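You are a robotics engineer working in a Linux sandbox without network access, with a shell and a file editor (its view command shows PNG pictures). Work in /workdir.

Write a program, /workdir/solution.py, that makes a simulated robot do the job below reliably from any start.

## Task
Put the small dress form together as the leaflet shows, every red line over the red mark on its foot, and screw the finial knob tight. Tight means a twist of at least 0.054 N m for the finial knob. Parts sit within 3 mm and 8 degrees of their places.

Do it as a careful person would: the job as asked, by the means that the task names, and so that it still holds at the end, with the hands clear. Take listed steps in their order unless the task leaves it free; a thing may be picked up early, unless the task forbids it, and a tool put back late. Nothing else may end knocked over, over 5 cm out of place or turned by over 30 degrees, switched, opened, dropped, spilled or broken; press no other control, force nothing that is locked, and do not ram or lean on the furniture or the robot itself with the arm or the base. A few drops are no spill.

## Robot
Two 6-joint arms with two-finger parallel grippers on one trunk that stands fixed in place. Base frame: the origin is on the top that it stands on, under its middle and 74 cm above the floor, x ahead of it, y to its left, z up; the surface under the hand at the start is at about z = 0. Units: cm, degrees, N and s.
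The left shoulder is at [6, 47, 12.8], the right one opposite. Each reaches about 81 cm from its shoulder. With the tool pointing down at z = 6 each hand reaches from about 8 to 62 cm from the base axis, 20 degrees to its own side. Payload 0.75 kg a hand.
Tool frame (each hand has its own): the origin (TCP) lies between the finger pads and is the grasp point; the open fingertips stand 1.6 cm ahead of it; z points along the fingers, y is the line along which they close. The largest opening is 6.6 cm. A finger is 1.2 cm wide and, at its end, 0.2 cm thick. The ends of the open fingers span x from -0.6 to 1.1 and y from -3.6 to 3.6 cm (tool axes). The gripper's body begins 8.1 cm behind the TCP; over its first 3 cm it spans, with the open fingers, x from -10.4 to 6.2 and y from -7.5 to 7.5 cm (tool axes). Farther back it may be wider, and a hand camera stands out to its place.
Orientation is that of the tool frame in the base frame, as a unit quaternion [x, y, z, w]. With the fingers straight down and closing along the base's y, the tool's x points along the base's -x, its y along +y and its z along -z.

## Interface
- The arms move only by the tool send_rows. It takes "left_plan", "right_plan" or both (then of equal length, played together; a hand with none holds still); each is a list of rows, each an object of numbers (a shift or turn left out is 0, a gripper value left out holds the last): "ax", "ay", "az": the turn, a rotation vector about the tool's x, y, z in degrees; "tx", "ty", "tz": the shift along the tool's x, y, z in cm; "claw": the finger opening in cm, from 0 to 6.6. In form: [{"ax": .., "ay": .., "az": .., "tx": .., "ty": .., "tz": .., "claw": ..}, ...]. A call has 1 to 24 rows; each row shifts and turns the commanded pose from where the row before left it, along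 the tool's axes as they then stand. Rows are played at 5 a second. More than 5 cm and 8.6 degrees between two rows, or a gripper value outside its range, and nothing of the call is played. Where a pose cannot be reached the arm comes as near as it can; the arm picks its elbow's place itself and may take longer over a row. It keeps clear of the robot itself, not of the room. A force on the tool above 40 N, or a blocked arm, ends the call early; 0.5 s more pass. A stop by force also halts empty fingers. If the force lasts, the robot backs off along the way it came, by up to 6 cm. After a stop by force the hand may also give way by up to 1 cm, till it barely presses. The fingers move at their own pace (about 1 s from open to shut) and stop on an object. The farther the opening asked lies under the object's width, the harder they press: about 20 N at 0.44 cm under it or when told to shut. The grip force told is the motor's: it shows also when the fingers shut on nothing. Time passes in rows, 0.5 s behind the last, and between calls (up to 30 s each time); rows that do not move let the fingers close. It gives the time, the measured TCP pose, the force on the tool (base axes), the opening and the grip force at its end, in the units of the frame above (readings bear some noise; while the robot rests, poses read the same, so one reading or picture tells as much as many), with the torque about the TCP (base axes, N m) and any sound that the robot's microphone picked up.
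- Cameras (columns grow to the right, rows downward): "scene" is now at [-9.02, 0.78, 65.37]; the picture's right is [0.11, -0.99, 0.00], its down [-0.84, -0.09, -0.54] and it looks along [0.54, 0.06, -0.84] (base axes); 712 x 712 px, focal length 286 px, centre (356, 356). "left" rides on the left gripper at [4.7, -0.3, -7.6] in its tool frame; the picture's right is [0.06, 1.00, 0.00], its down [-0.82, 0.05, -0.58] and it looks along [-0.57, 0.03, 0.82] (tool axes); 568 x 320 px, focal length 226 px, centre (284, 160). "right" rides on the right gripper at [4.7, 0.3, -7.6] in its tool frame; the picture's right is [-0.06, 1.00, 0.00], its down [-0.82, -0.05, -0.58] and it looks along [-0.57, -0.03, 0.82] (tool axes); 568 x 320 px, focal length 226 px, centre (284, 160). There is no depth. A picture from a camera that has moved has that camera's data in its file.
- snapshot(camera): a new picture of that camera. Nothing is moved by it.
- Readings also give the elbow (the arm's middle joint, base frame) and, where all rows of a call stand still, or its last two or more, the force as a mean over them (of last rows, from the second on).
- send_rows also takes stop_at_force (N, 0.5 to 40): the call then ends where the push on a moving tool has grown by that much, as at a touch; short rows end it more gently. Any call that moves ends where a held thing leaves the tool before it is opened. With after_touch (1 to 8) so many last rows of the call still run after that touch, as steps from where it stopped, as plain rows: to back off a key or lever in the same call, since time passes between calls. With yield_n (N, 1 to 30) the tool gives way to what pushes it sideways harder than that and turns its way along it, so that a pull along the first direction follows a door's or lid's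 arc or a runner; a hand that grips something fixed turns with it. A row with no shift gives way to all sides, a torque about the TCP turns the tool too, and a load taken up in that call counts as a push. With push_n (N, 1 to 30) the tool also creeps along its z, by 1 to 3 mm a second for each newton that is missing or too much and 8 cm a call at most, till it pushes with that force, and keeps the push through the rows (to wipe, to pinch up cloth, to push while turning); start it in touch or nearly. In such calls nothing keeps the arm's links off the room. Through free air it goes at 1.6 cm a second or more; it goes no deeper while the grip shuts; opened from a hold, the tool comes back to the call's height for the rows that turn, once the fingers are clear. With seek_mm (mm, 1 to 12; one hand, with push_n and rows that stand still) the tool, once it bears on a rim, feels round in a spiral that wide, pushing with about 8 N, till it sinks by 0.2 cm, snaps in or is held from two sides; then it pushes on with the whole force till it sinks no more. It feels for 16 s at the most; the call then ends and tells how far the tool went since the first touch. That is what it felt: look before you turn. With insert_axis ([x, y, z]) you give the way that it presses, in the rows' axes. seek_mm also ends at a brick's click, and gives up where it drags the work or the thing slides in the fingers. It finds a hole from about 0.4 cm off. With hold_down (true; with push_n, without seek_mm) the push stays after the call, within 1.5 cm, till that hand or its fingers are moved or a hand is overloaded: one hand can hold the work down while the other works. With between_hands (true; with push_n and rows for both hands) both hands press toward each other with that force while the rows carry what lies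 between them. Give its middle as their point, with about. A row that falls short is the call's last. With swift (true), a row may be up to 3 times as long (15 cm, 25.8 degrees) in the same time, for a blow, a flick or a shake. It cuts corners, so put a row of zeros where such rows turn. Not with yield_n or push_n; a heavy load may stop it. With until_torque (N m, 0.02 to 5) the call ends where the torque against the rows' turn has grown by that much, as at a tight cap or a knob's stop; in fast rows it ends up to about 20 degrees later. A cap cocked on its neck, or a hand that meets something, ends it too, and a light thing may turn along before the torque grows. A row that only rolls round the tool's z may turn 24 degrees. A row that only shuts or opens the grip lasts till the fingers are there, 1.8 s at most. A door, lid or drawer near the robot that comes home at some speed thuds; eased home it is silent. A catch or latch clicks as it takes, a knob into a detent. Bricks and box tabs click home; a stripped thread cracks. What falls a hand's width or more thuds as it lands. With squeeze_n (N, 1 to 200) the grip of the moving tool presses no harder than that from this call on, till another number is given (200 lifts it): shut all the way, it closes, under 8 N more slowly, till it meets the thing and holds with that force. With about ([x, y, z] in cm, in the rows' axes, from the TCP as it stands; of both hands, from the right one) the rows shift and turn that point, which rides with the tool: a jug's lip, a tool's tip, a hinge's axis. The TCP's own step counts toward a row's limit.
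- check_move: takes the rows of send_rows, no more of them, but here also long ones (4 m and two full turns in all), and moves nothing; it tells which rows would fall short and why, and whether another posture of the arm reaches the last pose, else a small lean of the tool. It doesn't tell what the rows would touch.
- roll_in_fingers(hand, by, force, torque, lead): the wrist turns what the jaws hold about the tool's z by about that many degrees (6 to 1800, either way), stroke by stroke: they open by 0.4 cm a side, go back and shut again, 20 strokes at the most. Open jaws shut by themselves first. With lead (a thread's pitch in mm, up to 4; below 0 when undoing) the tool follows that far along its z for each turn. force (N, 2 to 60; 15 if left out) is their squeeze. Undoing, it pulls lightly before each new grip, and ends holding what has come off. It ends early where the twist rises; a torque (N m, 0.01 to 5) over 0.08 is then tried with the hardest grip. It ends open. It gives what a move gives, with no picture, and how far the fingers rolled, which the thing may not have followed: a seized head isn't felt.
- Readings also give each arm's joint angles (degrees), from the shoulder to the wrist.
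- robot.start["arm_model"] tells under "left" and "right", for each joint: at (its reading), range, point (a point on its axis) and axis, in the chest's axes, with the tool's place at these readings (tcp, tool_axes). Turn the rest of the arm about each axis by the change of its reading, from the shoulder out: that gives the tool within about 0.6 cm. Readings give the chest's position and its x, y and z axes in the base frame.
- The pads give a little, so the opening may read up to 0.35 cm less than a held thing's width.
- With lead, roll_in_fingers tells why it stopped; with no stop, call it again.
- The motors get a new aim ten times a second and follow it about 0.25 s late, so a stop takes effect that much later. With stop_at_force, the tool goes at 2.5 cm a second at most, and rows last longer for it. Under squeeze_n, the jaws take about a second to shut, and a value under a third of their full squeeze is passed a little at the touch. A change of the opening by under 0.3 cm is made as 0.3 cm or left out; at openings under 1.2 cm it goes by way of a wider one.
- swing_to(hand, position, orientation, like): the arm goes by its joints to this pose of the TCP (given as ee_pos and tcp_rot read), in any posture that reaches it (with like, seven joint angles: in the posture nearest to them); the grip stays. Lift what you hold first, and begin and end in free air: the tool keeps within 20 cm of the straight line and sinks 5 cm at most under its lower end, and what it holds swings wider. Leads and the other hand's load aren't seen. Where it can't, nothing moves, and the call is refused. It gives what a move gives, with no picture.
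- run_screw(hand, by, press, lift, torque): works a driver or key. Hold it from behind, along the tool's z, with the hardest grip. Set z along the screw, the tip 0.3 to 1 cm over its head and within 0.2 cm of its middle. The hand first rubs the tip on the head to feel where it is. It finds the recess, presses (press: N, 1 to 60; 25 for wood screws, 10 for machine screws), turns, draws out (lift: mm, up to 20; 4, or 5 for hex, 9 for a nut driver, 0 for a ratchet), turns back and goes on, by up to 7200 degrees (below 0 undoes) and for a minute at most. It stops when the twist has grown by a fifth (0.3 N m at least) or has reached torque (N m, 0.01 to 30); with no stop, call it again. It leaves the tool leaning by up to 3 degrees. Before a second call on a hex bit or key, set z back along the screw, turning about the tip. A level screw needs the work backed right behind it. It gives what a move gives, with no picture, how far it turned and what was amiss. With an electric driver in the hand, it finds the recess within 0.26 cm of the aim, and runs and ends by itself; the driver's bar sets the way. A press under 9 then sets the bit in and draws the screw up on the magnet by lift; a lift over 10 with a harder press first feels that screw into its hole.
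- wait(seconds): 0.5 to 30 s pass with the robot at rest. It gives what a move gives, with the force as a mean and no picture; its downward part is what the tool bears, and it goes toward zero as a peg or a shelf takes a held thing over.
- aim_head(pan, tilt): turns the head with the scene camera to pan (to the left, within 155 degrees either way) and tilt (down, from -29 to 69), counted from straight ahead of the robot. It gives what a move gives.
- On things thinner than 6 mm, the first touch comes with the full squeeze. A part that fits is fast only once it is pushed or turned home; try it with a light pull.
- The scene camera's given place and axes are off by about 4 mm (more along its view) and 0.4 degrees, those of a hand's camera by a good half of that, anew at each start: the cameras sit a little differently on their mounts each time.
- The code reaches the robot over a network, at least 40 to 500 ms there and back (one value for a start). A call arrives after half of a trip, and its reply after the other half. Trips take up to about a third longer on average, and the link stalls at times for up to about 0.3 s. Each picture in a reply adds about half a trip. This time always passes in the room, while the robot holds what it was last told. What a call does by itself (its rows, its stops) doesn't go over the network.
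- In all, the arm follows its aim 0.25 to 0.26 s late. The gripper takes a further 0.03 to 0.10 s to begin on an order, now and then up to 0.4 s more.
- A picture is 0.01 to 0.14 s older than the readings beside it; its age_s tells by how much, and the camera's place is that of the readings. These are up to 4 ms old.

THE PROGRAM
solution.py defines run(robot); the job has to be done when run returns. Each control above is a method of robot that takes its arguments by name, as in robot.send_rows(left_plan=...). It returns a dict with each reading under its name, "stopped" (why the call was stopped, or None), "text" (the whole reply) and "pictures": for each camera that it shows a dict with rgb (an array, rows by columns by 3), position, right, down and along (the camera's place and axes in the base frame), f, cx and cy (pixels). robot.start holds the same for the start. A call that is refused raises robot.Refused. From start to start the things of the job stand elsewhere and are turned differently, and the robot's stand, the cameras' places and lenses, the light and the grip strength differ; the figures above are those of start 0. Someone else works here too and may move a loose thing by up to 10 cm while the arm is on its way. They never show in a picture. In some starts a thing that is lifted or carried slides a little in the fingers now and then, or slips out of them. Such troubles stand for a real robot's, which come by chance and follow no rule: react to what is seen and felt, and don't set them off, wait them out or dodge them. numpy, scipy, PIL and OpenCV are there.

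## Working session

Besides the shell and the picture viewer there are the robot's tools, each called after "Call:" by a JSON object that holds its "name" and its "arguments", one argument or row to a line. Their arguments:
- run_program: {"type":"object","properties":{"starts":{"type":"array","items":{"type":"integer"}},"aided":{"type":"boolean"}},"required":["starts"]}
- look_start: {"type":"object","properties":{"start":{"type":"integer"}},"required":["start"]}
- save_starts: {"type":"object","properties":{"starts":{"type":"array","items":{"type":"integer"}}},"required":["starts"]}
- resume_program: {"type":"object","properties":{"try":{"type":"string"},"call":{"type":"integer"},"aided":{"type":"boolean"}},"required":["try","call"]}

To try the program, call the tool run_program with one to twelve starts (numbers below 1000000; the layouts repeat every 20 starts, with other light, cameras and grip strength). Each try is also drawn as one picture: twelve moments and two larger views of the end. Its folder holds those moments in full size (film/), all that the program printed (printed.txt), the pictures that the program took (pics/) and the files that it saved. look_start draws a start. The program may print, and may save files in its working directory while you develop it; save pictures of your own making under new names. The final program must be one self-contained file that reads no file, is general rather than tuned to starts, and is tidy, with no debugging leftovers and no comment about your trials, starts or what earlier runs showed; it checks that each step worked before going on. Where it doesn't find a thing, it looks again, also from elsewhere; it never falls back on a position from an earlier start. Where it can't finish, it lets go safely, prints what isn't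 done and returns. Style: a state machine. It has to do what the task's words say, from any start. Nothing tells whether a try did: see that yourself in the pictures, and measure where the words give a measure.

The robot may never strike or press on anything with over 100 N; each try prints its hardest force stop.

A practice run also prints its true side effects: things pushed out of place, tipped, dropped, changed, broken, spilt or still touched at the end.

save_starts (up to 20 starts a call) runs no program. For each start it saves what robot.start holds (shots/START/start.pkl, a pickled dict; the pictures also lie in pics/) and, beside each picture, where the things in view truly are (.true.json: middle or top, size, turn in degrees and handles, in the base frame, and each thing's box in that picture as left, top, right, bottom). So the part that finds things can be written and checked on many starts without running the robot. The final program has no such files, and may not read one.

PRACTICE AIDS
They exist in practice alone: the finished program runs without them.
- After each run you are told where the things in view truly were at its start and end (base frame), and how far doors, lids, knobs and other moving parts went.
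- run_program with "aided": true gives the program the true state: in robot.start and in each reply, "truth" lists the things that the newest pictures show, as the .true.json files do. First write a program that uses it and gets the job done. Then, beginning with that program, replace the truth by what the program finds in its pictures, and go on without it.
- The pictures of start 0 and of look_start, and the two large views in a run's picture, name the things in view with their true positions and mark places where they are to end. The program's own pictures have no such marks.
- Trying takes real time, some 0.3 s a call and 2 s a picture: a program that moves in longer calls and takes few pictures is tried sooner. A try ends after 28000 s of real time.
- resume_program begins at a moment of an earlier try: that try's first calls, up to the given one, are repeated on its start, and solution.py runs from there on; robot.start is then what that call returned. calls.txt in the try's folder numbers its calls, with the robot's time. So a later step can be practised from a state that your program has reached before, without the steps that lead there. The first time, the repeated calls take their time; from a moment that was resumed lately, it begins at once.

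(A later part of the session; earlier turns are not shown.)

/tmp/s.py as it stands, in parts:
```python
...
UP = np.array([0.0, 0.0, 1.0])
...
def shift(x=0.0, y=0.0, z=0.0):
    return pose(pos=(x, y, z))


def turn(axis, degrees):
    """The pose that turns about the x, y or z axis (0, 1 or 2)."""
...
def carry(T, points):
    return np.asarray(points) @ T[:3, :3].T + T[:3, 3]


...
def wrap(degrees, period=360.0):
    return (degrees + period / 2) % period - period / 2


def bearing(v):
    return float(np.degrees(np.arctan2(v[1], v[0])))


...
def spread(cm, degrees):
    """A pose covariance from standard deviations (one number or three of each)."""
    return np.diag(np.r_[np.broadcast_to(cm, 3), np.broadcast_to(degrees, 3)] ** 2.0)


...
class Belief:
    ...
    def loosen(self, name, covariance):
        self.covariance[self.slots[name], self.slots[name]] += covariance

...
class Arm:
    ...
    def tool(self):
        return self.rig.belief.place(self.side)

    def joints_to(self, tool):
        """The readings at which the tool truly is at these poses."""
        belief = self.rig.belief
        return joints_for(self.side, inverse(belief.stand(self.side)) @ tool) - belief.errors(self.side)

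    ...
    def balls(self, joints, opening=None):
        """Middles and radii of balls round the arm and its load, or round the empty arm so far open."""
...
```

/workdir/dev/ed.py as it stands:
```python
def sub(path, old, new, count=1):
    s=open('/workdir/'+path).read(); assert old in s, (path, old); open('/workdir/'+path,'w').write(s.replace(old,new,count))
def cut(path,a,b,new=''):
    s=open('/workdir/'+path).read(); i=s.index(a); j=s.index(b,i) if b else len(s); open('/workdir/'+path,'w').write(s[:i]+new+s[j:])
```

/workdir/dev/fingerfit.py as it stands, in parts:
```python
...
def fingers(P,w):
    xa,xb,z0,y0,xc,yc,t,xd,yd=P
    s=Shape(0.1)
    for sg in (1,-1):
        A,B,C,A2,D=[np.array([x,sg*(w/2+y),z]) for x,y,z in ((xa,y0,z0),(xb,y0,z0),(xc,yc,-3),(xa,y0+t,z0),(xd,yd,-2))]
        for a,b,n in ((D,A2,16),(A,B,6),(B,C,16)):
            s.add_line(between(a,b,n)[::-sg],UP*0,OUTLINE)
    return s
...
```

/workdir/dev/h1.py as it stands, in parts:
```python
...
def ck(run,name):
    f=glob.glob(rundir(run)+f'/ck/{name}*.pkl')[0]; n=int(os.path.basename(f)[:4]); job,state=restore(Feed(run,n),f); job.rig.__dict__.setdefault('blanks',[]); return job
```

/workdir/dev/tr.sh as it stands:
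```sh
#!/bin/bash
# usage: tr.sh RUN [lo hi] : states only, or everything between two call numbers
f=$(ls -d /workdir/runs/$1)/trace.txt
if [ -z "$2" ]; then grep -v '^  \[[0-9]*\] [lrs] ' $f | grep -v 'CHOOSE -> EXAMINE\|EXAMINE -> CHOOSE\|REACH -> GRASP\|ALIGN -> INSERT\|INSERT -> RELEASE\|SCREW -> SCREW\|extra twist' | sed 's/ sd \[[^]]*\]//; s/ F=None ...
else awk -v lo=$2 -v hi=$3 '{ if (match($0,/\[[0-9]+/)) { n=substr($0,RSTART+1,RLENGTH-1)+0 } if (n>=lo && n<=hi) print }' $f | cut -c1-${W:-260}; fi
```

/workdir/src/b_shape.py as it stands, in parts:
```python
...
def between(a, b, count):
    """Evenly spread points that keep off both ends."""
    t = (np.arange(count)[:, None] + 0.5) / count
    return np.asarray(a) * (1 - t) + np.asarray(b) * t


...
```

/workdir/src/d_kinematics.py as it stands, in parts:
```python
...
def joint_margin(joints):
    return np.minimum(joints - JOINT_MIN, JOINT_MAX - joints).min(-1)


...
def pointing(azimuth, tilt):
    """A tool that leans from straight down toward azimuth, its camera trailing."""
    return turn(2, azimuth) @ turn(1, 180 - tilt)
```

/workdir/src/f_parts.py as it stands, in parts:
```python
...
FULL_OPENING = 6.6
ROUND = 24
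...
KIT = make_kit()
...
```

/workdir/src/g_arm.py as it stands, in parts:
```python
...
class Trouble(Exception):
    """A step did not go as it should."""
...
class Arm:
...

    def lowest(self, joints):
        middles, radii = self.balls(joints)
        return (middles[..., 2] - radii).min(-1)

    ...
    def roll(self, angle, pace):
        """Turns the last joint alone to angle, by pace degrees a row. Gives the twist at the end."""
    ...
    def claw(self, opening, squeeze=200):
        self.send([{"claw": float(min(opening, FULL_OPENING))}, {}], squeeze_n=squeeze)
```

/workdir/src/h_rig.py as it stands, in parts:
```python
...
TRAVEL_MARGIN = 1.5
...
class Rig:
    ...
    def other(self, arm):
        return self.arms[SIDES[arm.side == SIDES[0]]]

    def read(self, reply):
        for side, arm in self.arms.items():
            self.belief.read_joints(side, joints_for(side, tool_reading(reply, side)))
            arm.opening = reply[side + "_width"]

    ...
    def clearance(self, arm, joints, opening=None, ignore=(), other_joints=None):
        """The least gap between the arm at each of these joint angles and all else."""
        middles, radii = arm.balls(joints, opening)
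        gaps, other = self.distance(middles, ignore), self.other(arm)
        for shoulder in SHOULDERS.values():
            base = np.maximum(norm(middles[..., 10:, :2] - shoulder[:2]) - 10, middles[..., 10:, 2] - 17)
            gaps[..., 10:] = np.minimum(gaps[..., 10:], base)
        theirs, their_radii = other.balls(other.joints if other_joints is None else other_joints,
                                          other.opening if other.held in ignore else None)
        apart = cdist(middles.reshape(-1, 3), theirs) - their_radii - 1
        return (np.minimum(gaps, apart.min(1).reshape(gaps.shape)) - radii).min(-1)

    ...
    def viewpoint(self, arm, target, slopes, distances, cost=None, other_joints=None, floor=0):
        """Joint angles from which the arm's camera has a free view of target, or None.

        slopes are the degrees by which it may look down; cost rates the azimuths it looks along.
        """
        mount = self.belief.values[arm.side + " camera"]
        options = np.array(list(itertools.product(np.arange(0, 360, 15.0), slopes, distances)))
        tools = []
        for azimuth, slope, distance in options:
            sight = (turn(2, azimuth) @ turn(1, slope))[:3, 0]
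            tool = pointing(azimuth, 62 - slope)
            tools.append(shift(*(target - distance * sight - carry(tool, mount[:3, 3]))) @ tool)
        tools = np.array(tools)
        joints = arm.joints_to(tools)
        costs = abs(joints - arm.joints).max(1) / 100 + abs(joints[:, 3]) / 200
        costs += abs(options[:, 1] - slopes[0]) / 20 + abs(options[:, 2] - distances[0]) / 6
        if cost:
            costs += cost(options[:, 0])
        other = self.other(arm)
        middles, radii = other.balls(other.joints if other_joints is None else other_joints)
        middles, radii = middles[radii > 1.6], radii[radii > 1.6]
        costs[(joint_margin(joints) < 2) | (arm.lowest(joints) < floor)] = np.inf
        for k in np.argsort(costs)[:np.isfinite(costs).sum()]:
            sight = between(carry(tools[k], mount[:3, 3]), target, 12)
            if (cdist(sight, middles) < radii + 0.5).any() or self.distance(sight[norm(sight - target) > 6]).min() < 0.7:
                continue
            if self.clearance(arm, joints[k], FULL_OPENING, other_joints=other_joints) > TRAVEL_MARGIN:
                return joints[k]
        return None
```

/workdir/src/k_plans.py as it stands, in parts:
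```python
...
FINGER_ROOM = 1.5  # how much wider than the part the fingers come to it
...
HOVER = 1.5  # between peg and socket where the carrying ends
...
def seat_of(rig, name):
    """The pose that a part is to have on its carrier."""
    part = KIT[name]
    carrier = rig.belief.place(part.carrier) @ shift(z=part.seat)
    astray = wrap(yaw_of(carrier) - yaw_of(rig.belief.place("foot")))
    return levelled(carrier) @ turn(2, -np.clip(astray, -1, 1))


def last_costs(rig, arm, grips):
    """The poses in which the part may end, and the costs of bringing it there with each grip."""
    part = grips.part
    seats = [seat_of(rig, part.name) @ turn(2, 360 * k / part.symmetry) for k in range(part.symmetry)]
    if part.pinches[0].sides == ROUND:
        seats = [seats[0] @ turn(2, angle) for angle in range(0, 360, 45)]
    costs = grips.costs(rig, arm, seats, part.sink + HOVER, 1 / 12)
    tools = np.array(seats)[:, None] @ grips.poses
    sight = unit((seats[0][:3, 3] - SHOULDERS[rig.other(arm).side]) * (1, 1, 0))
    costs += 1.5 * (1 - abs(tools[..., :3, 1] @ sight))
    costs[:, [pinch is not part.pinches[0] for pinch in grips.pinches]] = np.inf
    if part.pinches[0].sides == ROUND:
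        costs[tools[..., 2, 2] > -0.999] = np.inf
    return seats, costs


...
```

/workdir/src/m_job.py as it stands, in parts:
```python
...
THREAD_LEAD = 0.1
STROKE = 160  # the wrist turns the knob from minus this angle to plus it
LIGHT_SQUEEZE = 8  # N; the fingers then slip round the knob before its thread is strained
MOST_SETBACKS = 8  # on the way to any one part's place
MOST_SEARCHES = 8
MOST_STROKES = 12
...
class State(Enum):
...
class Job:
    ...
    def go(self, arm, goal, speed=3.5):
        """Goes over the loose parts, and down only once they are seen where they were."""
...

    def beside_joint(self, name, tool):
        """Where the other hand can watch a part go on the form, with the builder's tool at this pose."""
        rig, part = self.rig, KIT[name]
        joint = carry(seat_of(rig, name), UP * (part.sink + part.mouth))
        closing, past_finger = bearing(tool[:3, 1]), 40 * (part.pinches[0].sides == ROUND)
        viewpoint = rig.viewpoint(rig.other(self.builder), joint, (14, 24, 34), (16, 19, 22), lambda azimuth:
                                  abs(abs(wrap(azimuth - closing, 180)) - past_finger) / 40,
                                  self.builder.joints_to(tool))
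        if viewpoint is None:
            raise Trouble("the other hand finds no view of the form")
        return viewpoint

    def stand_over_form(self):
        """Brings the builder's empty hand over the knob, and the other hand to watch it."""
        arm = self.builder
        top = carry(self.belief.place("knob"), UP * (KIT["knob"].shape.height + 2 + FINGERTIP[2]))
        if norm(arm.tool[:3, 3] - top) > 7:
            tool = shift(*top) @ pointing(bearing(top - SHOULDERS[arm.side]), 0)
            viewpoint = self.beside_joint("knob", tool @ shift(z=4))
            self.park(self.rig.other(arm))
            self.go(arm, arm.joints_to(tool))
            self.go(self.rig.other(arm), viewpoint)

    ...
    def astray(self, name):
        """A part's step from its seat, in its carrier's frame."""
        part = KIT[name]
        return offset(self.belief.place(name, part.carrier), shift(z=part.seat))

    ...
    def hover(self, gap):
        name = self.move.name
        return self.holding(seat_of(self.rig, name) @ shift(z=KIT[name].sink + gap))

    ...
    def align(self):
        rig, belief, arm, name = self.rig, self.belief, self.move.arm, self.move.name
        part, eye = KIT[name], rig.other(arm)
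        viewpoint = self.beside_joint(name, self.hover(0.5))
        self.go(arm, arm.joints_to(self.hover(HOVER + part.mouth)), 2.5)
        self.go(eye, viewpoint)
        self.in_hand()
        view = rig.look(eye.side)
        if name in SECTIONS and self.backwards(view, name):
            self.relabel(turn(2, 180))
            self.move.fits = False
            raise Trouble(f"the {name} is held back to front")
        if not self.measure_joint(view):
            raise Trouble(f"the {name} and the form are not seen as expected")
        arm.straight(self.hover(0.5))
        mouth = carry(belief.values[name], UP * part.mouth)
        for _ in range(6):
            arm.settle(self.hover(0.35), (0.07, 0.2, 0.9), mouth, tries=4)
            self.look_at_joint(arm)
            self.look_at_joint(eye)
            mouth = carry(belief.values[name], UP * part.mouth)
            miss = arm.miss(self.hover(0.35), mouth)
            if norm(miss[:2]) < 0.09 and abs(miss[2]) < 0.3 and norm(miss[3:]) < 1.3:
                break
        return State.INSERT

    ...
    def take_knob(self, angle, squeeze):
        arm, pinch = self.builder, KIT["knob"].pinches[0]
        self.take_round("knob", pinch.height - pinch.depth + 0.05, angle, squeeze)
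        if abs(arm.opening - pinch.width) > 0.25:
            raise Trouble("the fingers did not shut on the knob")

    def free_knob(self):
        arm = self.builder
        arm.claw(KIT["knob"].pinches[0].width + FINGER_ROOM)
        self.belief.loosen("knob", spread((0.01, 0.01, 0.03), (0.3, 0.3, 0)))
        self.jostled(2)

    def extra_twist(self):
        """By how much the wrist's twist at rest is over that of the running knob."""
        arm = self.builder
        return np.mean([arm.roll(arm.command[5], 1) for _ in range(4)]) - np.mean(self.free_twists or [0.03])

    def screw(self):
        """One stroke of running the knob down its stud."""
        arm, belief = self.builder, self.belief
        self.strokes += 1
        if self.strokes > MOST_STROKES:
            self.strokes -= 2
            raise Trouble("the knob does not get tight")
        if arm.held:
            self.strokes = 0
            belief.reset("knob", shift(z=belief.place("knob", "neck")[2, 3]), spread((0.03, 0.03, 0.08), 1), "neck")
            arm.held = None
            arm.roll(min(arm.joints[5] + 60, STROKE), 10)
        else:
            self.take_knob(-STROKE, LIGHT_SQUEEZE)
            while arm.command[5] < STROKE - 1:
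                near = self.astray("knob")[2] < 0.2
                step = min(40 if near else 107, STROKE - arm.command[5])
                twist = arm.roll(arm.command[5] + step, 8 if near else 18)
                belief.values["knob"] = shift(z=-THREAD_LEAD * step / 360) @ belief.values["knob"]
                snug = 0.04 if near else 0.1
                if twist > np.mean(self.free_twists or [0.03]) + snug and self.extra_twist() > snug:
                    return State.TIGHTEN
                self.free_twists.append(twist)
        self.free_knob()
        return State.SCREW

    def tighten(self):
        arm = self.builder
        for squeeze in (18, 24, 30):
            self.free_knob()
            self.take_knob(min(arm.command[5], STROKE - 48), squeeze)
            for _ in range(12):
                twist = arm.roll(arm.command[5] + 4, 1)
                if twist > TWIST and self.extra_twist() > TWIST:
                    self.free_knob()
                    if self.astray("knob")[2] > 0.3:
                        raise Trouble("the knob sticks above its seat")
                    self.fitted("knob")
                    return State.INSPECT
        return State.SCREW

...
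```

```bash
cd /workdir; W=190 dev/tr.sh 022_start224 | grep -B6 -A8 'something stands'; for r in 236 227; do W=330 dev/tr.sh 022_start$r | grep -B4 -A6 '^SCREW'; done
```

```text
[60 135s] SLIDE -> CHOOSE 
[60 135s] CHOOSE -> REACH column right way=0 fits=True from [ 15.21 -18.48] tilt 93 to [ 24.2  -11.94] tilt 0 hand tilt 35/60 cpu 1.2
[72 154s] GRASP -> ALIGN column w=1.08 inhand [ 0.07  0.02 -0.13]
[96 191s] RELEASE -> CHOOSE column astray [-0.   -0.    0.    0.   -0.06  0.24] true [24.0, -12.1, 6.4] yaw -164.0 tilt 0
[96 191s] CHOOSE -> REACH hem cage right way=0 fits=True from [23.33  3.95] tilt 0 to [ 24.18 -11.93] tilt 0 hand tilt 0/0
[109 215s] GRASP -> ALIGN hem cage w=5.05 inhand [-0.08  0.03 -0.07]
ALIGN: something stands where the left arm is to go
[113 224s] RECOVER -> CHECK_FORM 
[118 238s] CHECK_FORM -> SURVEY 
[120 244s] SURVEY -> CHOOSE 
[120 244s] CHOOSE -> ALIGN 
[139 270s] RELEASE -> CHOOSE hem cage astray [-0.01 -0.01 -0.    0.05  0.38  0.72] true [24.0, -12.1, 7.0] yaw 16.0 tilt 0
[139 270s] CHOOSE -> REACH hip right way=0 fits=True from [ 41.45 -11.15] tilt 0 to [ 24.18 -11.89] tilt 0 hand tilt 0/0
[151 291s] GRASP -> ALIGN hip w=1.11 inhand [ 0.09 -0.01  0.04]
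[169 317s] RELEASE -> CHOOSE hip astray [ 0.01  0.   -0.02  0.03 -0.08  0.45] true [24.0, -12.3, 11.7] yaw -164.0 tilt 0
[410 749s] CHOOSE -> REACH knob right way=0 fits=True from [ 44.38 -30.21] tilt 0 to [23.51 -8.47] tilt 0 hand tilt 0/0
[424 773s] GRASP -> ALIGN knob w=2.59 inhand [ 0.08 -0.02 -0.09]
[436 795s] INSERT -> SCREW knob astray [-0.    0.08  0.59 -0.06 -0.21 -0.03] true [23.8, -8.5, 28.1] yaw 102.0 tilt 1
  [526] send_rows -> stopped in row 8 (right hand): the held thing left the tool; the commanded pose is now the measured one | right joints allow a turn about the tool's z of: [50.0, -290.0] stopped in row 8 (right hand): the held thing left the tool; the commanded pose is now the measured one
SCREW: the right arm was stopped in row 8 (right hand): the held thing left the tool; the commanded pose is now the measured one
[530 965s] RECOVER -> CHECK_FORM 
[538 988s] CHECK_FORM -> SURVEY 
[540 994s] SURVEY -> CHOOSE 
[542 1003s] CHOOSE -> SCREW 
[554 1024s] SCREW -> TIGHTEN gap -0.05 free 0.017 twisted [ -1.1  -3.1  -8.4 -12.8 -17.1] true [-5, -9, -11, -15, -20, -26, -31, -126]
[579 1060s] TIGHTEN -> INSPECT gap -0.04 free 0.017 twisted [ -2.   -4.8 -11.  -16.2 -21.4] true [-4, -3, -6, -9, -13, -16, -16, -110]
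[380 648s] CHOOSE -> REACH knob right way=0 fits=True from [ 49.25 -23.13] tilt 0 to [ 26.38 -12.56] tilt 0 hand tilt 0/0
[395 677s] GRASP -> ALIGN knob w=2.55 inhand [-0.15  0.01  0.08]
[415 702s] INSERT -> SCREW knob astray [ 0.02  0.01  0.58 -0.11  0.37 -0.  ] true [26.3, -12.5, 28.1] yaw 146.0 tilt 1
  [498] send_rows -> stopped in row 5 (right hand): the held thing left the tool; the commanded pose is now the measured one | right joints allow a turn about the tool's z of: [60.0, -280.0] stopped in row 5 (right hand): the held thing left the tool; the commanded pose is now the measured one
SCREW: the right arm was stopped in row 5 (right hand): the held thing left the tool; the commanded pose is now the measured one
[502 852s] RECOVER -> CHECK_FORM 
[510 874s] CHECK_FORM -> SURVEY 
[512 879s] SURVEY -> CHOOSE 
[514 889s] CHOOSE -> SCREW 
[526 907s] SCREW -> TIGHTEN gap -0.04 free 0.012 twisted [ -2.5  -6.2 -11.1 -14.6 -17.5] true [-5, -9, -11, -16, -21, -26, -32, -79]
[542 928s] TIGHTEN -> INSPECT gap -0.03 free 0.012 twisted [ -3.3  -7.9 -13.6 -17.8 -21.2] true [-4, -2, -5, -8, -12, -16, -16, -69]
```

```bash
cd /workdir; cat > /tmp/t2.py <<'E'
import pickle,sys,numpy as np
for run,lo,hi in (('022_start236',505,580),('022_start227',485,545),('022_start221',525,562)):
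    log=pickle.load(open(f'/workdir/runs/{run}/log.pkl','rb')); print(run)
    for i in range(lo,hi):
        c,k,r=log[i-1]
        rows=k.get('right_plan') or k.get('left_plan')
        if c=='send_rows' and rows and ('tx' not in rows[0]):
            s='right' if 'right_plan' in k else 'left'
            kn=[t for t in r.get('truth',[]) if 'knob' in t['name']]
            print(' ',i,('az %.0f'%sum(x.get('az',0) for x in rows)) if 'az' in rows[0] else rows[0],k.get('squeeze_n',''),'j6',r[s+'_joint angles'][-1],'T',r[s+'_wrist_torque'][2],'w',r[s+'_width'],r[s+'_finger_force'],'STOP' if r['stopped'] else '')
E
python /tmp/t2.py | head -130
```

```text
022_start236
  505 az 40  j6 39.4 T 0.03 w 2.59 8.5 
  506 az 40  j6 79.3 T 0.04 w 2.59 7.6 
  507 az 40  j6 119.6 T 0.04 w 2.59 7.7 
  508 az 40  j6 159.2 T 0.03 w 2.59 7.5 
  509 {'claw': 4.140000000000001} 200 j6 159.6 T 0.06 w 4.08 0.1 
  510 az -320  j6 -160.0 T -0.01 w 4.08 0.1 
  515 {'claw': 0.0} 8 j6 -160.1 T -0.03 w 2.59 7.1 
  516 az 40  j6 -120.3 T 0.04 w 2.59 7.6 
  517 az 40  j6 -80.2 T 0.02 w 2.59 7.3 
  518 az 40  j6 -40.3 T 0.01 w 2.59 7.5 
  519 az 40  j6 -0.3 T -0.02 w 2.59 7.8 
  520 az 40  j6 39.9 T 0.03 w 2.59 7.5 
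  521 az 40  j6 79.5 T 0.06 w 2.57 7.1 
  522 az 0  j6 79.5 T 0.04 w 2.57 6.7 
  523 az 0  j6 79.5 T 0.07 w 2.57 6.7 
  524 az 0  j6 79.5 T 0.04 w 2.57 7.0 
  525 az 0  j6 79.5 T 0.06 w 2.57 7.3 
  526 az 40  j6 119.7 T 0.0 w 0.19 0.2 STOP
  528 {'claw': 3.5} 200 j6 119.7 T -0.02 w 3.5 0.1 
  534 {'claw': 6.6} 200 j6 -0.1 T 0.01 w 6.6 0.1 
  543 az -159  j6 -159.7 T -0.05 w 6.6 0.1 
  549 {'claw': 0.0} 8 j6 -160.0 T 0.01 w 2.64 9.1 
  550 az 40  j6 -120.6 T 0.09 w 2.59 7.5 
  551 az 0  j6 -120.6 T 0.07 w 2.59 7.1 
  552 az 0  j6 -120.6 T 0.1 w 2.59 7.8 
  553 az 0  j6 -120.6 T 0.1 w 2.59 7.2 
  554 az 0  j6 -120.6 T 0.09 w 2.59 7.2 
  555 {'claw': 4.140000000000001} 200 j6 -120.1 T 0.03 w 4.2 0.0 
  556 az 0  j6 -120.1 T 0.01 w 4.2 0.0 
  560 {'claw': 0.0} 18 j6 -120.2 T 0.02 w 2.54 15.6 
  561 az 4  j6 -116.6 T 0.05 w 2.54 16.2 
  562 az 4  j6 -113.1 T 0.07 w 2.54 16.1 
  563 az 4  j6 -109.3 T 0.13 w 2.57 15.9 
  564 az 4  j6 -105.3 T 0.18 w 2.54 15.9 
  565 az 0  j6 -105.3 T 0.14 w 2.54 16.1 
  566 az 0  j6 -105.3 T 0.12 w 2.54 15.6 
  567 az 0  j6 -105.3 T 0.12 w 2.54 16.5 
  568 az 0  j6 -105.3 T 0.11 w 2.54 16.3 
  569 az 4  j6 -101.5 T 0.17 w 2.57 16.7 
  570 az 0  j6 -101.5 T 0.11 w 2.57 16.1 
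  571 az 0  j6 -101.5 T 0.15 w 2.57 16.7 
  572 az 0  j6 -101.5 T 0.14 w 2.57 16.4 
  573 az 0  j6 -101.5 T 0.16 w 2.57 16.5 
  574 az 4  j6 -97.5 T 0.2 w 2.59 16.4 
  575 az 0  j6 -97.5 T 0.12 w 2.59 17.2 
  576 az 0  j6 -97.5 T 0.18 w 2.59 17.1 
  577 az 0  j6 -97.5 T 0.15 w 2.59 16.8 
  578 az 0  j6 -97.5 T 0.17 w 2.59 16.9 
  579 {'claw': 4.140000000000001} 200 j6 -96.7 T -0.01 w 4.18 0.0 
022_start227
  485 {'claw': 4.140000000000001} 200 j6 160.5 T 0.0 w 4.1 0.1 
  486 az -320  j6 -159.4 T -0.03 w 4.1 0.2 
  491 {'claw': 0.0} 8 j6 -159.6 T -0.03 w 2.58 5.8 
  492 az 40  j6 -119.7 T 0.02 w 2.58 5.0 
  493 az 40  j6 -79.7 T 0.01 w 2.58 4.8 
  494 az 40  j6 -39.6 T 0.05 w 2.58 5.0 
  495 az 40  j6 0.5 T 0.0 w 2.58 5.7 
  496 az 40  j6 40.2 T 0.01 w 2.58 4.9 
  497 az 40  j6 80.5 T 0.03 w 2.58 4.9 
  498 az 40  j6 112.6 T -0.04 w 1.33 0.1 STOP
  500 {'claw': 3.5} 200 j6 112.6 T -0.01 w 3.5 0.1 
  506 {'claw': 6.6} 200 j6 -0.6 T -0.03 w 6.61 0.0 
  515 az -161  j6 -159.9 T -0.03 w 6.61 0.1 
  521 {'claw': 0.0} 8 j6 -160.0 T 0.01 w 2.66 8.2 
  522 az 40  j6 -120.2 T 0.11 w 2.58 6.4 
  523 az 0  j6 -120.2 T 0.11 w 2.58 6.1 
  524 az 0  j6 -120.2 T 0.08 w 2.58 6.4 
  525 az 0  j6 -120.2 T 0.11 w 2.58 6.3 
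  526 az 0  j6 -120.2 T 0.08 w 2.58 6.3 
  527 {'claw': 4.140000000000001} 200 j6 -119.9 T 0.01 w 4.1 0.0 
  528 az 0  j6 -119.9 T 0.02 w 4.1 0.1 
  532 {'claw': 0.0} 18 j6 -119.8 T 0.0 w 2.58 16.6 
  533 az 4  j6 -116.3 T 0.03 w 2.58 17.0 
  534 az 4  j6 -112.4 T 0.12 w 2.58 16.0 
  535 az 4  j6 -108.3 T 0.12 w 2.58 16.4 
  536 az 4  j6 -104.4 T 0.11 w 2.58 16.4 
  537 az 4  j6 -101.0 T 0.18 w 2.58 16.2 
  538 az 0  j6 -100.9 T 0.18 w 2.58 16.3 
  539 az 0  j6 -100.9 T 0.13 w 2.58 16.0 
  540 az 0  j6 -100.9 T 0.19 w 2.58 16.1 
  541 az 0  j6 -100.9 T 0.14 w 2.58 16.2 
  542 {'claw': 4.140000000000001} 200 j6 -99.8 T 0.0 w 4.1 0.1 
022_start221
  525 az 40  j6 120.2 T -0.01 w 2.58 8.6 
  526 az 39  j6 159.5 T 0.03 w 2.58 8.0 
  527 {'claw': 4.140000000000001} 200 j6 159.5 T 0.01 w 4.09 0.0 
  528 az -320  j6 -160.4 T 0.0 w 4.09 0.2 
  532 {'claw': 0.0} 8 j6 -160.8 T -0.02 w 2.58 7.0 
  533 az 40  j6 -120.6 T -0.01 w 2.58 7.3 
  534 az 40  j6 -81.0 T 0.01 w 2.58 7.0 
  535 az 40  j6 -41.0 T -0.02 w 2.58 7.4 
  536 az 40  j6 -0.8 T 0.01 w 2.58 7.2 
  537 az 40  j6 39.1 T 0.05 w 2.58 6.8 
  538 az 40  j6 78.7 T 0.12 w 2.58 6.6 
  539 az 0  j6 78.7 T 0.15 w 2.58 7.0 
  540 az 0  j6 78.7 T 0.1 w 2.58 7.4 
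  541 az 0  j6 78.7 T 0.13 w 2.58 6.3 
  542 az 0  j6 78.7 T 0.1 w 2.58 7.0 
  543 {'claw': 4.140000000000001} 200 j6 79.3 T 0.03 w 4.17 0.2 
  544 az 0  j6 79.3 T 0.03 w 4.17 0.1 
  550 {'claw': 0.0} 18 j6 79.5 T -0.03 w 2.58 17.7 
  551 az 4  j6 83.0 T 0.04 w 2.58 17.8 
  552 az 4  j6 86.6 T 0.03 w 2.58 17.7 
  553 az 4  j6 90.7 T 0.08 w 2.58 17.5 
  554 az 4  j6 94.3 T 0.12 w 2.58 18.0 
  555 az 4  j6 98.1 T 0.12 w 2.58 17.9 
  556 az 4  j6 102.2 T 0.18 w 2.58 17.4 
  557 az 0  j6 102.2 T 0.21 w 2.58 17.4 
  558 az 0  j6 102.2 T 0.2 w 2.58 17.6 
  559 az 0  j6 102.2 T 0.19 w 2.58 17.2 
  560 az 0  j6 102.2 T 0.18 w 2.58 17.7 
  561 {'claw': 4.140000000000001} 200 j6 103.5 T 0.05 w 4.17 0.2 
```

```bash
cd /workdir; cat > /tmp/t3.py <<'E'
exec(open('/workdir/dev/h1.py').read())
os.chdir('/tmp')
job=ck('022_start221','0284'); rig=job.rig; b=job.belief
name='shoulder'; tool=job.hover(0.5); part=KIT[name]; arm=rig.other(job.builder)
print('tool x',tool[:3,0],'y',tool[:3,1],job.builder.joints_to(tool))
target=carry(seat_of(rig,name),UP*(part.sink+part.mouth)); oj=job.builder.joints_to(tool)
mount=b.values['left camera']
middles,radii=job.builder.balls(oj); middles,radii=middles[radii>1.6],radii[radii>1.6]
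for slope in (4,14,24,34,44):
  for dist in (13,16,19,22,26,30):
    row=''
    for az in range(-180,30,15):
        sight=(turn(2,az)@turn(1,slope))[:3,0]; t=pointing(az,62-slope); t=shift(*(target-dist*sight-carry(t,mount[:3,3])))@t
        j=arm.joints_to(t)
        if joint_margin(j)<2: row+=' j'; continue
        s=between(carry(t,mount[:3,3]),target,12)
        if (cdist(s,middles)<radii+.5).any(): row+=' s'; continue
        row+=' O' if rig.clearance(arm,j,FULL_OPENING,other_joints=oj)>TRAVEL_MARGIN else ' c'
    print(f'{slope:2d} {dist}',row)
E
python /tmp/t3.py; cat src/d_kinematics.py | sed -n 1,78p
```

```text
tool x [ 0.38 -0.93 -0.01] y [-0.93 -0.38  0.  ] [ 52.68  20.75  57.36  -3.38 101.92 -56.96]
 4 13  j j j j j c c c c c c j j j
 4 16  j j j j j c c c c c c j j j
 4 19  j j j j j c c c c c c j j j
 4 22  j j j j O O O c c O c j j j
 4 26  j j j j O O O O O O c c j j
 4 30  j j j j O O O O O c c c j j
14 13  j j j j j j c c c c j j j j
14 16  j j j j j c c c c c c j j j
14 19  j j j j j c c c c c c j j j
14 22  j j j j j c c c c c c j j j
14 26  j j j j j O O O O O c j j j
14 30  j j j j j O O O O c c j j j
24 13  j j j j j j j j j j j j j j
24 16  j j j j j j c c c c j j j j
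24 19  j j j j j j c c c c j j j j
24 22  j j j j j j c c c c j j j j
24 26  j j j j j O c c c c j j j j
24 30  j j j j j O O O O O c j j j
34 13  j j j j j j j j j j j j j j
34 16  j j j j j j j j j j j j j j
34 19  j j j j j j j j j j j j j j
34 22  j j j j j j j j j j j j j j
34 26  j j j j j j j c c j j j j j
34 30  j j j j j j j O O j j j j j
44 13  j j j j j j j j j j j j j j
44 16  j j j j j j j j j j j j j j
44 19  j j j j j j j j j j j j j j
44 22  j j j j j j j j j j j j j j
44 26  j j j j j j j j j j j j j j
44 30  j j j j j j j j j j j j j j
# ----------------------------------------------------------------------------
# Arm kinematics. Joints: waist, shoulder, elbow, forearm roll, wrist pitch, wrist roll
# ----------------------------------------------------------------------------

SIDES = ("left", "right")
SHOULDERS = {"left": np.array([6.0, 47.0, 12.8]), "right": np.array([6.0, -47.0, 12.8])}
UPPER_ARM, FOREARM, HAND = 30.594, 30.0, 19.97
JOINT_AXES = (2, 1, 1, 2, 1, 2)
LINKS = (0.0, UPPER_ARM, FOREARM, 0.0, 0.0, HAND)
# Narrower than the joints' ranges: the arm stays bent and the wrist off its singularity.
JOINT_MIN = np.array([-150.0, -45.0, 24.0, -150.0, 12.0, -168.0])
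JOINT_MAX = np.array([150.0, 77.0, 155.0, 150.0, 120.0, 168.0])


def turns(axis, degrees):
    """A stack of turns about one axis."""
    c, s = np.cos(np.radians(degrees)), np.sin(np.radians(degrees))
    i, j = (axis + 1) % 3, (axis + 2) % 3
    out = np.zeros(np.shape(degrees) + (4, 4))
    out[..., axis, axis] = out[..., 3, 3] = 1
    out[..., i, i], out[..., i, j], out[..., j, i], out[..., j, j] = c, -s, s, c
    return out


def link_frames(side, joints):
    """The frame at the far end of each link; the last is the tool's. Takes stacks, too."""
    frames, frame = [], shift(*SHOULDERS[side])
    for k, (axis, length) in enumerate(zip(JOINT_AXES, LINKS)):
        frame = frame @ turns(axis, joints[..., k]) @ shift(z=length)
        frames.append(frame)
    return frames


def tool_at(side, joints):
    return link_frames(side, joints)[-1]


def joints_for(side, tool):
    """Joint angles, elbow up, for tool poses. Out of reach the arm is stretched."""
    wrist = tool[..., :3, 3] - HAND * tool[..., :3, 2] - SHOULDERS[side]
    span = norm(wrist)
    waist = np.degrees(np.arctan2(wrist[..., 1], wrist[..., 0]))
    lean = np.degrees(np.arctan2(norm(wrist[..., :2]), wrist[..., 2]))

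    def corner(near, far):
        return np.degrees(np.arccos(np.clip((near ** 2 + span ** 2 - far ** 2) / (2 * near * span), -1, 1)))

    shoulder, forearm = lean - corner(UPPER_ARM, FOREARM), lean + corner(FOREARM, UPPER_ARM)
    rest = turns(1, -forearm) @ turns(2, -waist) @ tool
    return np.stack([waist, shoulder, forearm - shoulder,
                     np.degrees(np.arctan2(rest[..., 1, 2], rest[..., 0, 2])),
                     np.degrees(np.arccos(np.clip(rest[..., 2, 2], -1, 1))),
                     np.degrees(np.arctan2(rest[..., 2, 1], -rest[..., 2, 0]))], -1)


def joint_margin(joints):
    return np.minimum(joints - JOINT_MIN, JOINT_MAX - joints).min(-1)


def jacobian(side, joints):
    """Maps joint steps to the tool's pose step."""
    frames = link_frames(side, joints)
    pivots = [SHOULDERS[side]] + [frame[:3, 3] for frame in frames[:-1]]
    axes = np.array([frame[:3, axis] for frame, axis in zip(frames, JOINT_AXES)])
    return np.r_[np.radians(np.cross(axes, frames[-1][:3, 3] - pivots)).T, axes.T]


def leverage(side, joints):
    """The levers (cm) by which the arm's weight turns each joint."""
    frames = link_frames(side, joints + np.r_[np.zeros((1, 6)), np.eye(6)])
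    elbow, wrist, tool = (frames[k][:, 2, 3] for k in (1, 2, 5))
    heights = 0.31 * elbow + 0.52 * wrist + 0.17 * tool
    return np.degrees(heights[0] - heights[1:])


def pointing(azimuth, tilt):
    """A tool that leans from straight down toward azimuth, its camera trailing."""
    return turn(2, azimuth) @ turn(1, 180 - tilt)
```

```bash
cd /workdir; cat > /tmp/e2.py <<'E'
exec(open('/workdir/dev/ed.py').read())
p='src/k_plans.py'
sub(p,"    costs += 1.5 * (1 - abs(tools[..., :3, 1] @ sight))\n",
      "    costs += 1.5 * (1 - abs(tools[..., :3, 1] @ sight)) + np.maximum(tools[..., :3, 0] @ sight, 0)\n")
p='src/g_arm.py'
sub(p,'''    def lowest(self, joints):''','''    def swept(self, joints=None, opening=None):
        """The balls of all these postures, or of the present one, in one list."""
        middles, radii = self.balls(self.joints if joints is None else joints, opening)
        return middles.reshape(-1, 3), np.resize(radii, middles.size // 3)

    def lowest(self, joints):''')
p='src/h_rig.py'
sub(p,'''        theirs, their_radii = other.balls(other.joints if other_joints is None else other_joints,
                                          other.opening if other.held in ignore else None)
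''','''        theirs, their_radii = other.swept(other_joints, other.opening if other.held in ignore else None)
''')
sub(p,'''        other = self.other(arm)
        middles, radii = other.balls(other.joints if other_joints is None else other_joints)
''','''        middles, radii = self.other(arm).swept(other_joints)
''')
p='src/m_job.py'
cut(p,'    def beside_joint(self','    def stand_over_form','''    def beside_joint(self, name, *tools):
        """Where the other hand can watch a part go on the form, with the builder's tool at these poses."""
        rig, part = self.rig, KIT[name]
        joint = carry(seat_of(rig, name), UP * (part.sink + part.mouth))
        closing, past_finger = bearing(tools[0][:3, 1]), 40 * (part.pinches[0].sides == ROUND)
        viewpoint = rig.viewpoint(rig.other(self.builder), joint, (14, 24, 34, 4), (16, 19, 22, 26, 30),
                                  lambda azimuth: abs(abs(wrap(azimuth - closing, 180)) - past_finger) / 40,
                                  self.builder.joints_to(np.array(tools)))
        if viewpoint is None:
            raise Trouble("the other hand finds no view of the form")
        return viewpoint

''')
sub(p,'''        viewpoint = self.beside_joint(name, self.hover(0.5))
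        self.go(arm, arm.joints_to(self.hover(HOVER + part.mouth)), 2.5)
''','''        over = self.hover(HOVER + part.mouth)
        viewpoint = self.beside_joint(name, self.hover(0.5), over)
        self.go(arm, arm.joints_to(over), 2.5)
''')
cut(p,'''        else:
            self.take_knob(-STROKE, LIGHT_SQUEEZE)''','''    def tighten(self)''','''        else:
            near = self.astray("knob")[2] < 0.16
            squeeze, step, pace, snug = (FIRM_SQUEEZE, 20, 8, 0.04) if near else (LIGHT_SQUEEZE, 107, 18, 0.1)
            self.take_knob(-STROKE, squeeze)
            while arm.command[5] < STROKE - 1:
                twist = arm.roll(arm.command[5] + step, pace)
                belief.values["knob"] = shift(z=-THREAD_LEAD * step / 360) @ belief.values["knob"]
                if twist > np.mean(self.free_twists or [0.03]) + snug and self.extra_twist() > snug:
                    return State.TIGHTEN
                self.free_twists.append(twist)
        self.free_knob()
        return State.SCREW

''')
sub(p,'''LIGHT_SQUEEZE = 8  # N; the fingers then slip round the knob before its thread is strained
''','''LIGHT_SQUEEZE = 8  # N; the fingers then slip round the knob before its thread is strained
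FIRM_SQUEEZE = 18  # N; the foot then turns on the board before the fingers slip
''')
sub(p,"        for squeeze in (18, 24, 30):\n            self.free_knob()\n",
      "        for squeeze in (FIRM_SQUEEZE, 24, 30):\n            self.free_knob(4)\n")
sub(p,'''                    self.free_knob()
                    if self.astray''','''                    self.free_knob(4)
                    if self.astray''')
sub(p,'''    def free_knob(self):
        arm = self.builder
        arm.claw(KIT["knob"].pinches[0].width + FINGER_ROOM)
''','''    def free_knob(self, degrees=0):
        """Opens the fingers. The foot may have turned along by about so many degrees."""
        self.builder.claw(KIT["knob"].pinches[0].width + FINGER_ROOM)
        self.belief.loosen("foot", spread(0, (0, 0, degrees)))
''')
E
python /tmp/e2.py; ./build.sh dev/trace.py dev/x7.py
```

```text
(no output)
```

Call:
{"name": "run_program", "arguments": {
  "starts": [234,240,242,248,249,250,251,252],
  "aided": true
}}

```text
start 234: the program ran to its end; ended at 1284 s after 654 calls; force stops 0; side effects: none; picture: runs/023_start234/film.png
truly, at the start (base frame, cm): dress form foot middle [30.3, -4.2, 2.3], turned -112.0 degrees; turned column middle [19.0, -15.5, 4.8], turned -88.0 degrees; hem cage middle [24.0, 12.3, 3.0], turned 107.0 degrees; hip section middle [36.1, -18.0, 3.5], turned 50.0 degrees; waist section middle [27.7, 27.9, 3.2], turned -48.0 degrees; bust section middle [39.6, 17.8, 3.6], turned -64.0 degrees; shoulder section middle [25.4, -26.6, 3.2], turned -61.0 degrees; neck section middle [53.9, 20.3, 1.3], turned -100.0 degrees; finial knob middle [44.8, -40.8, 2.2], turned 78.0 degrees; dress form work board middle [33.5, -4.0, 0.5], turned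 -90.0 degrees; dress form leaflet middle [61.1, -4.1, 13.3], turned -91.0 degrees
truly, at the end (base frame, cm): dress form foot middle [27.5, -13.8, 2.3], turned -160.0 degrees; turned column middle [27.4, -13.8, 6.4], turned 112.0 degrees; hem cage middle [27.4, -13.8, 7.0], turned 26.0 degrees; hip section middle [27.5, -13.9, 11.7], turned -157.0 degrees; waist section middle [27.5, -13.9, 15.4], turned -161.0 degrees; bust section middle [27.3, -13.5, 19.2], turned -160.0 degrees; shoulder section middle [27.4, -13.7, 23.0], turned -160.0 degrees; neck section middle [27.4, -13.9, 25.7], turned -160.0 degrees; finial knob middle [27.4, -13.9, 27.6], turned -173.0 degrees; dress form work board middle [33.5, -4.0, 0.5], turned -90.0 degrees; dress form leaflet middle [61.1, -4.1, 13.3], turned -91.0 degrees
REACH: the neck is not where it was
REACH: no free way for the right arm
INSERT: the neck does not go on
Done: the form is put together and its knob is tight.
[654 1284s] built 9

start 240: the program ran to its end; ended at 1005 s after 508 calls; force stops 0; side effects: none; picture: runs/023_start240/film.png
truly, at the start (base frame, cm): dress form foot middle [39.1, 4.0, 2.3], turned -92.0 degrees; turned column middle [23.2, 3.9, 4.8], turned -149.0 degrees; hem cage middle [27.1, -8.7, 3.0], turned -32.0 degrees; hip section middle [38.9, -11.5, 3.5], turned 109.0 degrees; waist section middle [51.7, 32.7, 3.2], turned 19.0 degrees; bust section middle [46.0, 18.3, 3.6], turned -106.0 degrees; shoulder section middle [24.5, -22.5, 3.2], turned 169.0 degrees; neck section middle [41.5, 36.9, 2.5], turned 89.0 degrees; finial knob middle [34.4, -30.5, 2.2], turned 118.0 degrees; dress form work board middle [36.1, 4.1, 0.5], turned -92.0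 degrees; dress form leaflet middle [65.5, 4.1, 13.3], turned -91.0 degrees
truly, at the end (base frame, cm): dress form foot middle [26.9, 14.2, 2.3], turned -18.0 degrees; turned column middle [26.9, 14.2, 6.4], turned 161.0 degrees; hem cage middle [26.9, 14.2, 7.0], turned -15.0 degrees; hip section middle [26.9, 14.4, 11.7], turned -17.0 degrees; waist section middle [26.9, 14.3, 15.4], turned -20.0 degrees; bust section middle [26.8, 14.0, 19.2], turned -18.0 degrees; shoulder section middle [26.8, 14.1, 23.0], turned -18.0 degrees; neck section middle [26.9, 14.3, 25.7], turned -22.0 degrees; finial knob middle [26.9, 14.3, 27.6], turned -172.0 degrees; dress form work board middle [36.1, 4.1, 0.5], turned -92.0 degrees
Done: the form is put together and its knob is tight.
[508 1005s] built 9

start 242: the program ran to its end; ended at 918 s after 555 calls; force stops 0; side effects: none; picture: runs/023_start242/film.png
truly, at the start (base frame, cm): dress form foot middle [38.2, -1.1, 2.3], turned 111.0 degrees; turned column middle [24.0, -3.0, 4.8], turned 23.0 degrees; hem cage middle [22.2, -12.0, 3.0], turned -143.0 degrees; hip section middle [37.7, -15.7, 3.5], turned -174.0 degrees; waist section middle [55.4, 28.4, 2.9], turned -52.0 degrees; bust section middle [50.4, 14.6, 3.6], turned -10.0 degrees; shoulder section middle [29.0, -36.2, 3.2], turned 160.0 degrees; neck section middle [35.0, 21.8, 2.5], turned -107.0 degrees; finial knob middle [38.2, -29.8, 2.2], turned -101.0 degrees; dress form work board middle [37.8, -1.9, 0.5], turned -90.0 degrees; dress form leaflet middle [66.0, -1.4, 13.3], turned -89.0 degrees
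truly, at the end (base frame, cm): dress form foot middle [28.2, 11.3, 2.3], turned 159.0 degrees; turned column middle [28.3, 11.3, 6.4], turned -19.0 degrees; hem cage middle [28.3, 11.3, 7.0], turned 162.0 degrees; hip section middle [28.2, 11.2, 11.7], turned 159.0 degrees; waist section middle [28.2, 11.3, 15.4], turned 155.0 degrees; bust section middle [28.4, 11.7, 19.2], turned 157.0 degrees; shoulder section middle [28.4, 11.5, 23.0], turned 161.0 degrees; neck section middle [28.3, 11.4, 25.7], turned 163.0 degrees; finial knob middle [28.3, 11.4, 27.6], turned -121.0 degrees; dress form work board middle [37.8, -1.9, 0.5], turned -90.0 degrees
Done: the form is put together and its knob is tight.
[555 918s] built 9

start 248: the program ran to its end; ended at 1111 s after 620 calls; force stops 0; side effects: none; picture: runs/023_start248/film.png
truly, at the start (base frame, cm): dress form foot middle [42.4, 5.7, 2.3], turned -144.0 degrees; turned column middle [15.6, -11.5, 1.4], turned 83.0 degrees; hem cage middle [27.0, 15.3, 3.0], turned -9.0 degrees; hip section middle [35.4, -11.9, 3.5], turned -149.0 degrees; waist section middle [46.0, 42.0, 3.2], turned -149.0 degrees; bust section middle [39.1, 20.6, 3.6], turned 175.0 degrees; shoulder section middle [22.2, -25.7, 3.2], turned 78.0 degrees; neck section middle [54.2, 36.5, 2.5], turned -83.0 degrees; finial knob middle [48.2, -22.7, 2.2], turned 165.0 degrees; dress form work board middle [37.7, 4.3, 0.5], turned -91.0 degrees; dress form leaflet middle [66.5, 6.0, 13.3], turned -90.0 degrees
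truly, at the end (base frame, cm): dress form foot middle [27.6, -13.8, 2.3], turned -161.0 degrees; turned column middle [27.6, -13.8, 6.4], turned 109.0 degrees; hem cage middle [27.6, -13.8, 7.0], turned -161.0 degrees; hip section middle [27.6, -14.0, 11.7], turned -163.0 degrees; waist section middle [27.6, -14.0, 15.4], turned -163.0 degrees; bust section middle [27.5, -13.6, 19.2], turned -161.0 degrees; shoulder section middle [27.6, -13.7, 23.0], turned -161.0 degrees; neck section middle [27.6, -13.9, 25.7], turned 105.0 degrees; finial knob middle [27.6, -13.9, 27.6], turned 47.0 degrees; dress form work board middle [37.7, 4.2, 0.5], turned -91.0 degrees
REACH: the hip is not where it was
SET_DOWN: the left arm was stopped in row 16 (left hand): the held thing left the tool; the commanded pose is 
Done: the form is put together and its knob is tight.
[620 1111s] built 9

start 249: the program ran to its end; ended at 918 s after 553 calls; force stops 0; side effects: none; picture: runs/023_start249/film.png
truly, at the start (base frame, cm): dress form foot middle [38.1, 1.8, 2.3], turned -20.0 degrees; turned column middle [29.2, -11.6, 4.8], turned -11.0 degrees; hem cage middle [23.1, 10.6, 3.0], turned 73.0 degrees; hip section middle [39.7, -14.7, 3.5], turned 152.0 degrees; waist section middle [32.5, 26.4, 3.2], turned 118.0 degrees; bust section middle [42.0, 14.5, 3.6], turned -9.0 degrees; shoulder section middle [22.5, -21.0, 3.2], turned 9.0 degrees; neck section middle [41.0, 25.8, 2.5], turned -53.0 degrees; finial knob middle [41.7, -28.3, 2.2], turned -48.0 degrees; dress form work board middle [37.7, 3.3, 0.5], turned -89.0 degrees; dress form leaflet middle [66.5, 6.0, 13.3], turned -90.0 degrees
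truly, at the end (base frame, cm): dress form foot middle [27.8, 14.4, 2.3], turned -19.0 degrees; turned column middle [27.8, 14.5, 6.4], turned 71.0 degrees; hem cage middle [27.8, 14.4, 7.0], turned 162.0 degrees; hip section middle [27.9, 14.5, 11.7], turned -20.0 degrees; waist section middle [27.9, 14.5, 15.4], turned -23.0 degrees; bust section middle [27.7, 14.1, 19.2], turned -19.0 degrees; shoulder section middle [27.7, 14.3, 23.0], turned -20.0 degrees; neck section middle [27.8, 14.5, 25.7], turned 160.0 degrees; finial knob middle [27.8, 14.5, 27.6], turned 117.0 degrees; dress form work board middle [37.7, 3.3, 0.5], turned -89.0 degrees; dress form leaflet middle [66.5, 6.0, 13.3], turned -90.0 degrees
Done: the form is put together and its knob is tight.
[553 918s] built 9

start 250: the program ran to its end; ended at 950 s after 562 calls; force stops 0; side effects: none; picture: runs/023_start250/film.png
truly, at the start (base frame, cm): dress form foot middle [46.8, -9.6, 2.3], turned -114.0 degrees; turned column middle [30.6, -25.9, 4.8], turned 31.0 degrees; hem cage middle [22.3, 9.3, 3.0], turned -94.0 degrees; hip section middle [50.9, -26.1, 3.5], turned -74.0 degrees; waist section middle [48.0, 26.4, 3.2], turned 128.0 degrees; bust section middle [50.3, 9.8, 3.6], turned 84.0 degrees; shoulder section middle [25.6, -35.9, 3.2], turned 123.0 degrees; neck section middle [40.1, 22.1, 2.5], turned -174.0 degrees; finial knob middle [37.0, -43.5, 2.2], turned 147.0 degrees; dress form work board middle [38.4, -8.6, 0.5], turned -89.0 degrees; dress form leaflet middle [66.5, -9.0, 13.3], turned -90.0 degrees
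truly, at the end (base frame, cm): dress form foot middle [28.7, -15.3, 2.3], turned -161.0 degrees; turned column middle [28.7, -15.3, 6.4], turned 19.0 degrees; hem cage middle [28.7, -15.4, 7.0], turned -160.0 degrees; hip section middle [28.7, -15.5, 11.7], turned -161.0 degrees; waist section middle [28.7, -15.5, 15.4], turned -163.0 degrees; bust section middle [28.6, -15.1, 19.2], turned -162.0 degrees; shoulder section middle [28.6, -15.3, 23.0], turned -162.0 degrees; neck section middle [28.6, -15.5, 25.7], turned 104.0 degrees; finial knob middle [28.6, -15.5, 27.6], turned 160.0 degrees; dress form work board middle [38.3, -8.6, 0.5], turned -89.0 degrees; dress form leaflet middle [66.5, -9.0, 13.3], turned -90.0 degrees
REACH: the neck is not where it was
Done: the form is put together and its knob is tight.
[562 950s] built 9

start 251: the program ran to its end; ended at 853 s after 541 calls; force stops 0; side effects: none; picture: runs/023_start251/film.png
truly, at the start (base frame, cm): dress form foot middle [29.5, -9.6, 2.3], turned -172.0 degrees; turned column middle [21.0, 8.5, 4.8], turned 138.0 degrees; hem cage middle [15.3, -16.7, 2.8], turned -5.0 degrees; hip section middle [42.7, -21.5, 3.5], turned 157.0 degrees; waist section middle [30.7, 31.6, 3.2], turned 110.0 degrees; bust section middle [44.2, 5.7, 3.6], turned 97.0 degrees; shoulder section middle [17.4, -27.1, 3.2], turned 138.0 degrees; neck section middle [38.9, 25.7, 2.5], turned -173.0 degrees; finial knob middle [33.4, -35.7, 2.2], turned -12.0 degrees
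truly, at the end (base frame, cm): dress form foot middle [25.9, -12.6, 2.3], turned -163.0 degrees; turned column middle [25.9, -12.6, 6.4], turned 107.0 degrees; hem cage middle [25.9, -12.6, 7.0], turned 20.0 degrees; hip section middle [26.0, -12.8, 11.7], turned -162.0 degrees; waist section middle [25.9, -12.7, 15.4], turned -165.0 degrees; bust section middle [25.8, -12.4, 19.2], turned -164.0 degrees; shoulder section middle [25.8, -12.5, 23.0], turned -164.0 degrees; neck section middle [25.9, -12.7, 25.7], turned 13.0 degrees; finial knob middle [25.9, -12.7, 27.6], turned 1.0 degrees; dress form leaflet middle [61.0, 2.4, 13.3], turned -90.0 degrees; dress form work board middle [32.5, -0.9, 0.5], turned -88.0 degrees
REACH: no free way for the right arm
Done: the form is put together and its knob is tight.
[541 853s] built 9

start 252: the program ran to its end; ended at 1088 s after 652 calls; force stops 0; side effects: none; picture: runs/023_start252/film.png
truly, at the start (base frame, cm): dress form foot middle [45.6, -10.6, 2.3], turned -82.0 degrees; turned column middle [29.4, 0.0, 4.8], turned -154.0 degrees; hem cage middle [30.6, 11.9, 3.0], turned 66.0 degrees; hip section middle [51.4, 7.3, 3.5], turned 88.0 degrees; waist section middle [51.3, 34.6, 3.2], turned 180.0 degrees; bust section middle [48.9, 21.1, 3.6], turned 16.0 degrees; shoulder section middle [32.0, -27.2, 3.2], turned -146.0 degrees; neck section middle [35.7, 33.7, 2.5], turned -19.0 degrees; finial knob middle [48.3, -28.4, 2.2], turned -170.0 degrees; dress form work board middle [37.2, 5.4, 0.5], turned -89.0 degrees; dress form leaflet middle [66.5, 6.0, 13.3], turned -90.0 degrees
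truly, at the end (base frame, cm): dress form foot middle [27.0, -14.2, 2.3], turned -162.0 degrees; turned column middle [27.0, -14.2, 6.4], turned -72.0 degrees; hem cage middle [27.0, -14.3, 7.0], turned 19.0 degrees; hip section middle [27.0, -14.4, 11.7], turned -163.0 degrees; waist section middle [27.0, -14.4, 15.4], turned -164.0 degrees; bust section middle [26.8, -14.0, 19.2], turned -161.0 degrees; shoulder section middle [26.9, -14.2, 23.0], turned -161.0 degrees; neck section middle [26.9, -14.3, 25.7], turned -164.0 degrees; finial knob middle [26.9, -14.3, 27.6], turned 26.0 degrees; dress form work board middle [37.2, 5.4, 0.5], turned -89.0 degrees
TIGHTEN: the right arm was stopped in row 6 (right hand): the held thing left the tool; the commanded pose is 
TIGHTEN: the right arm was stopped in row 6 (right hand): the held thing left the tool; the commanded pose is 
Done: the form is put together and its knob is tight.
[652 1088s] built 9
```

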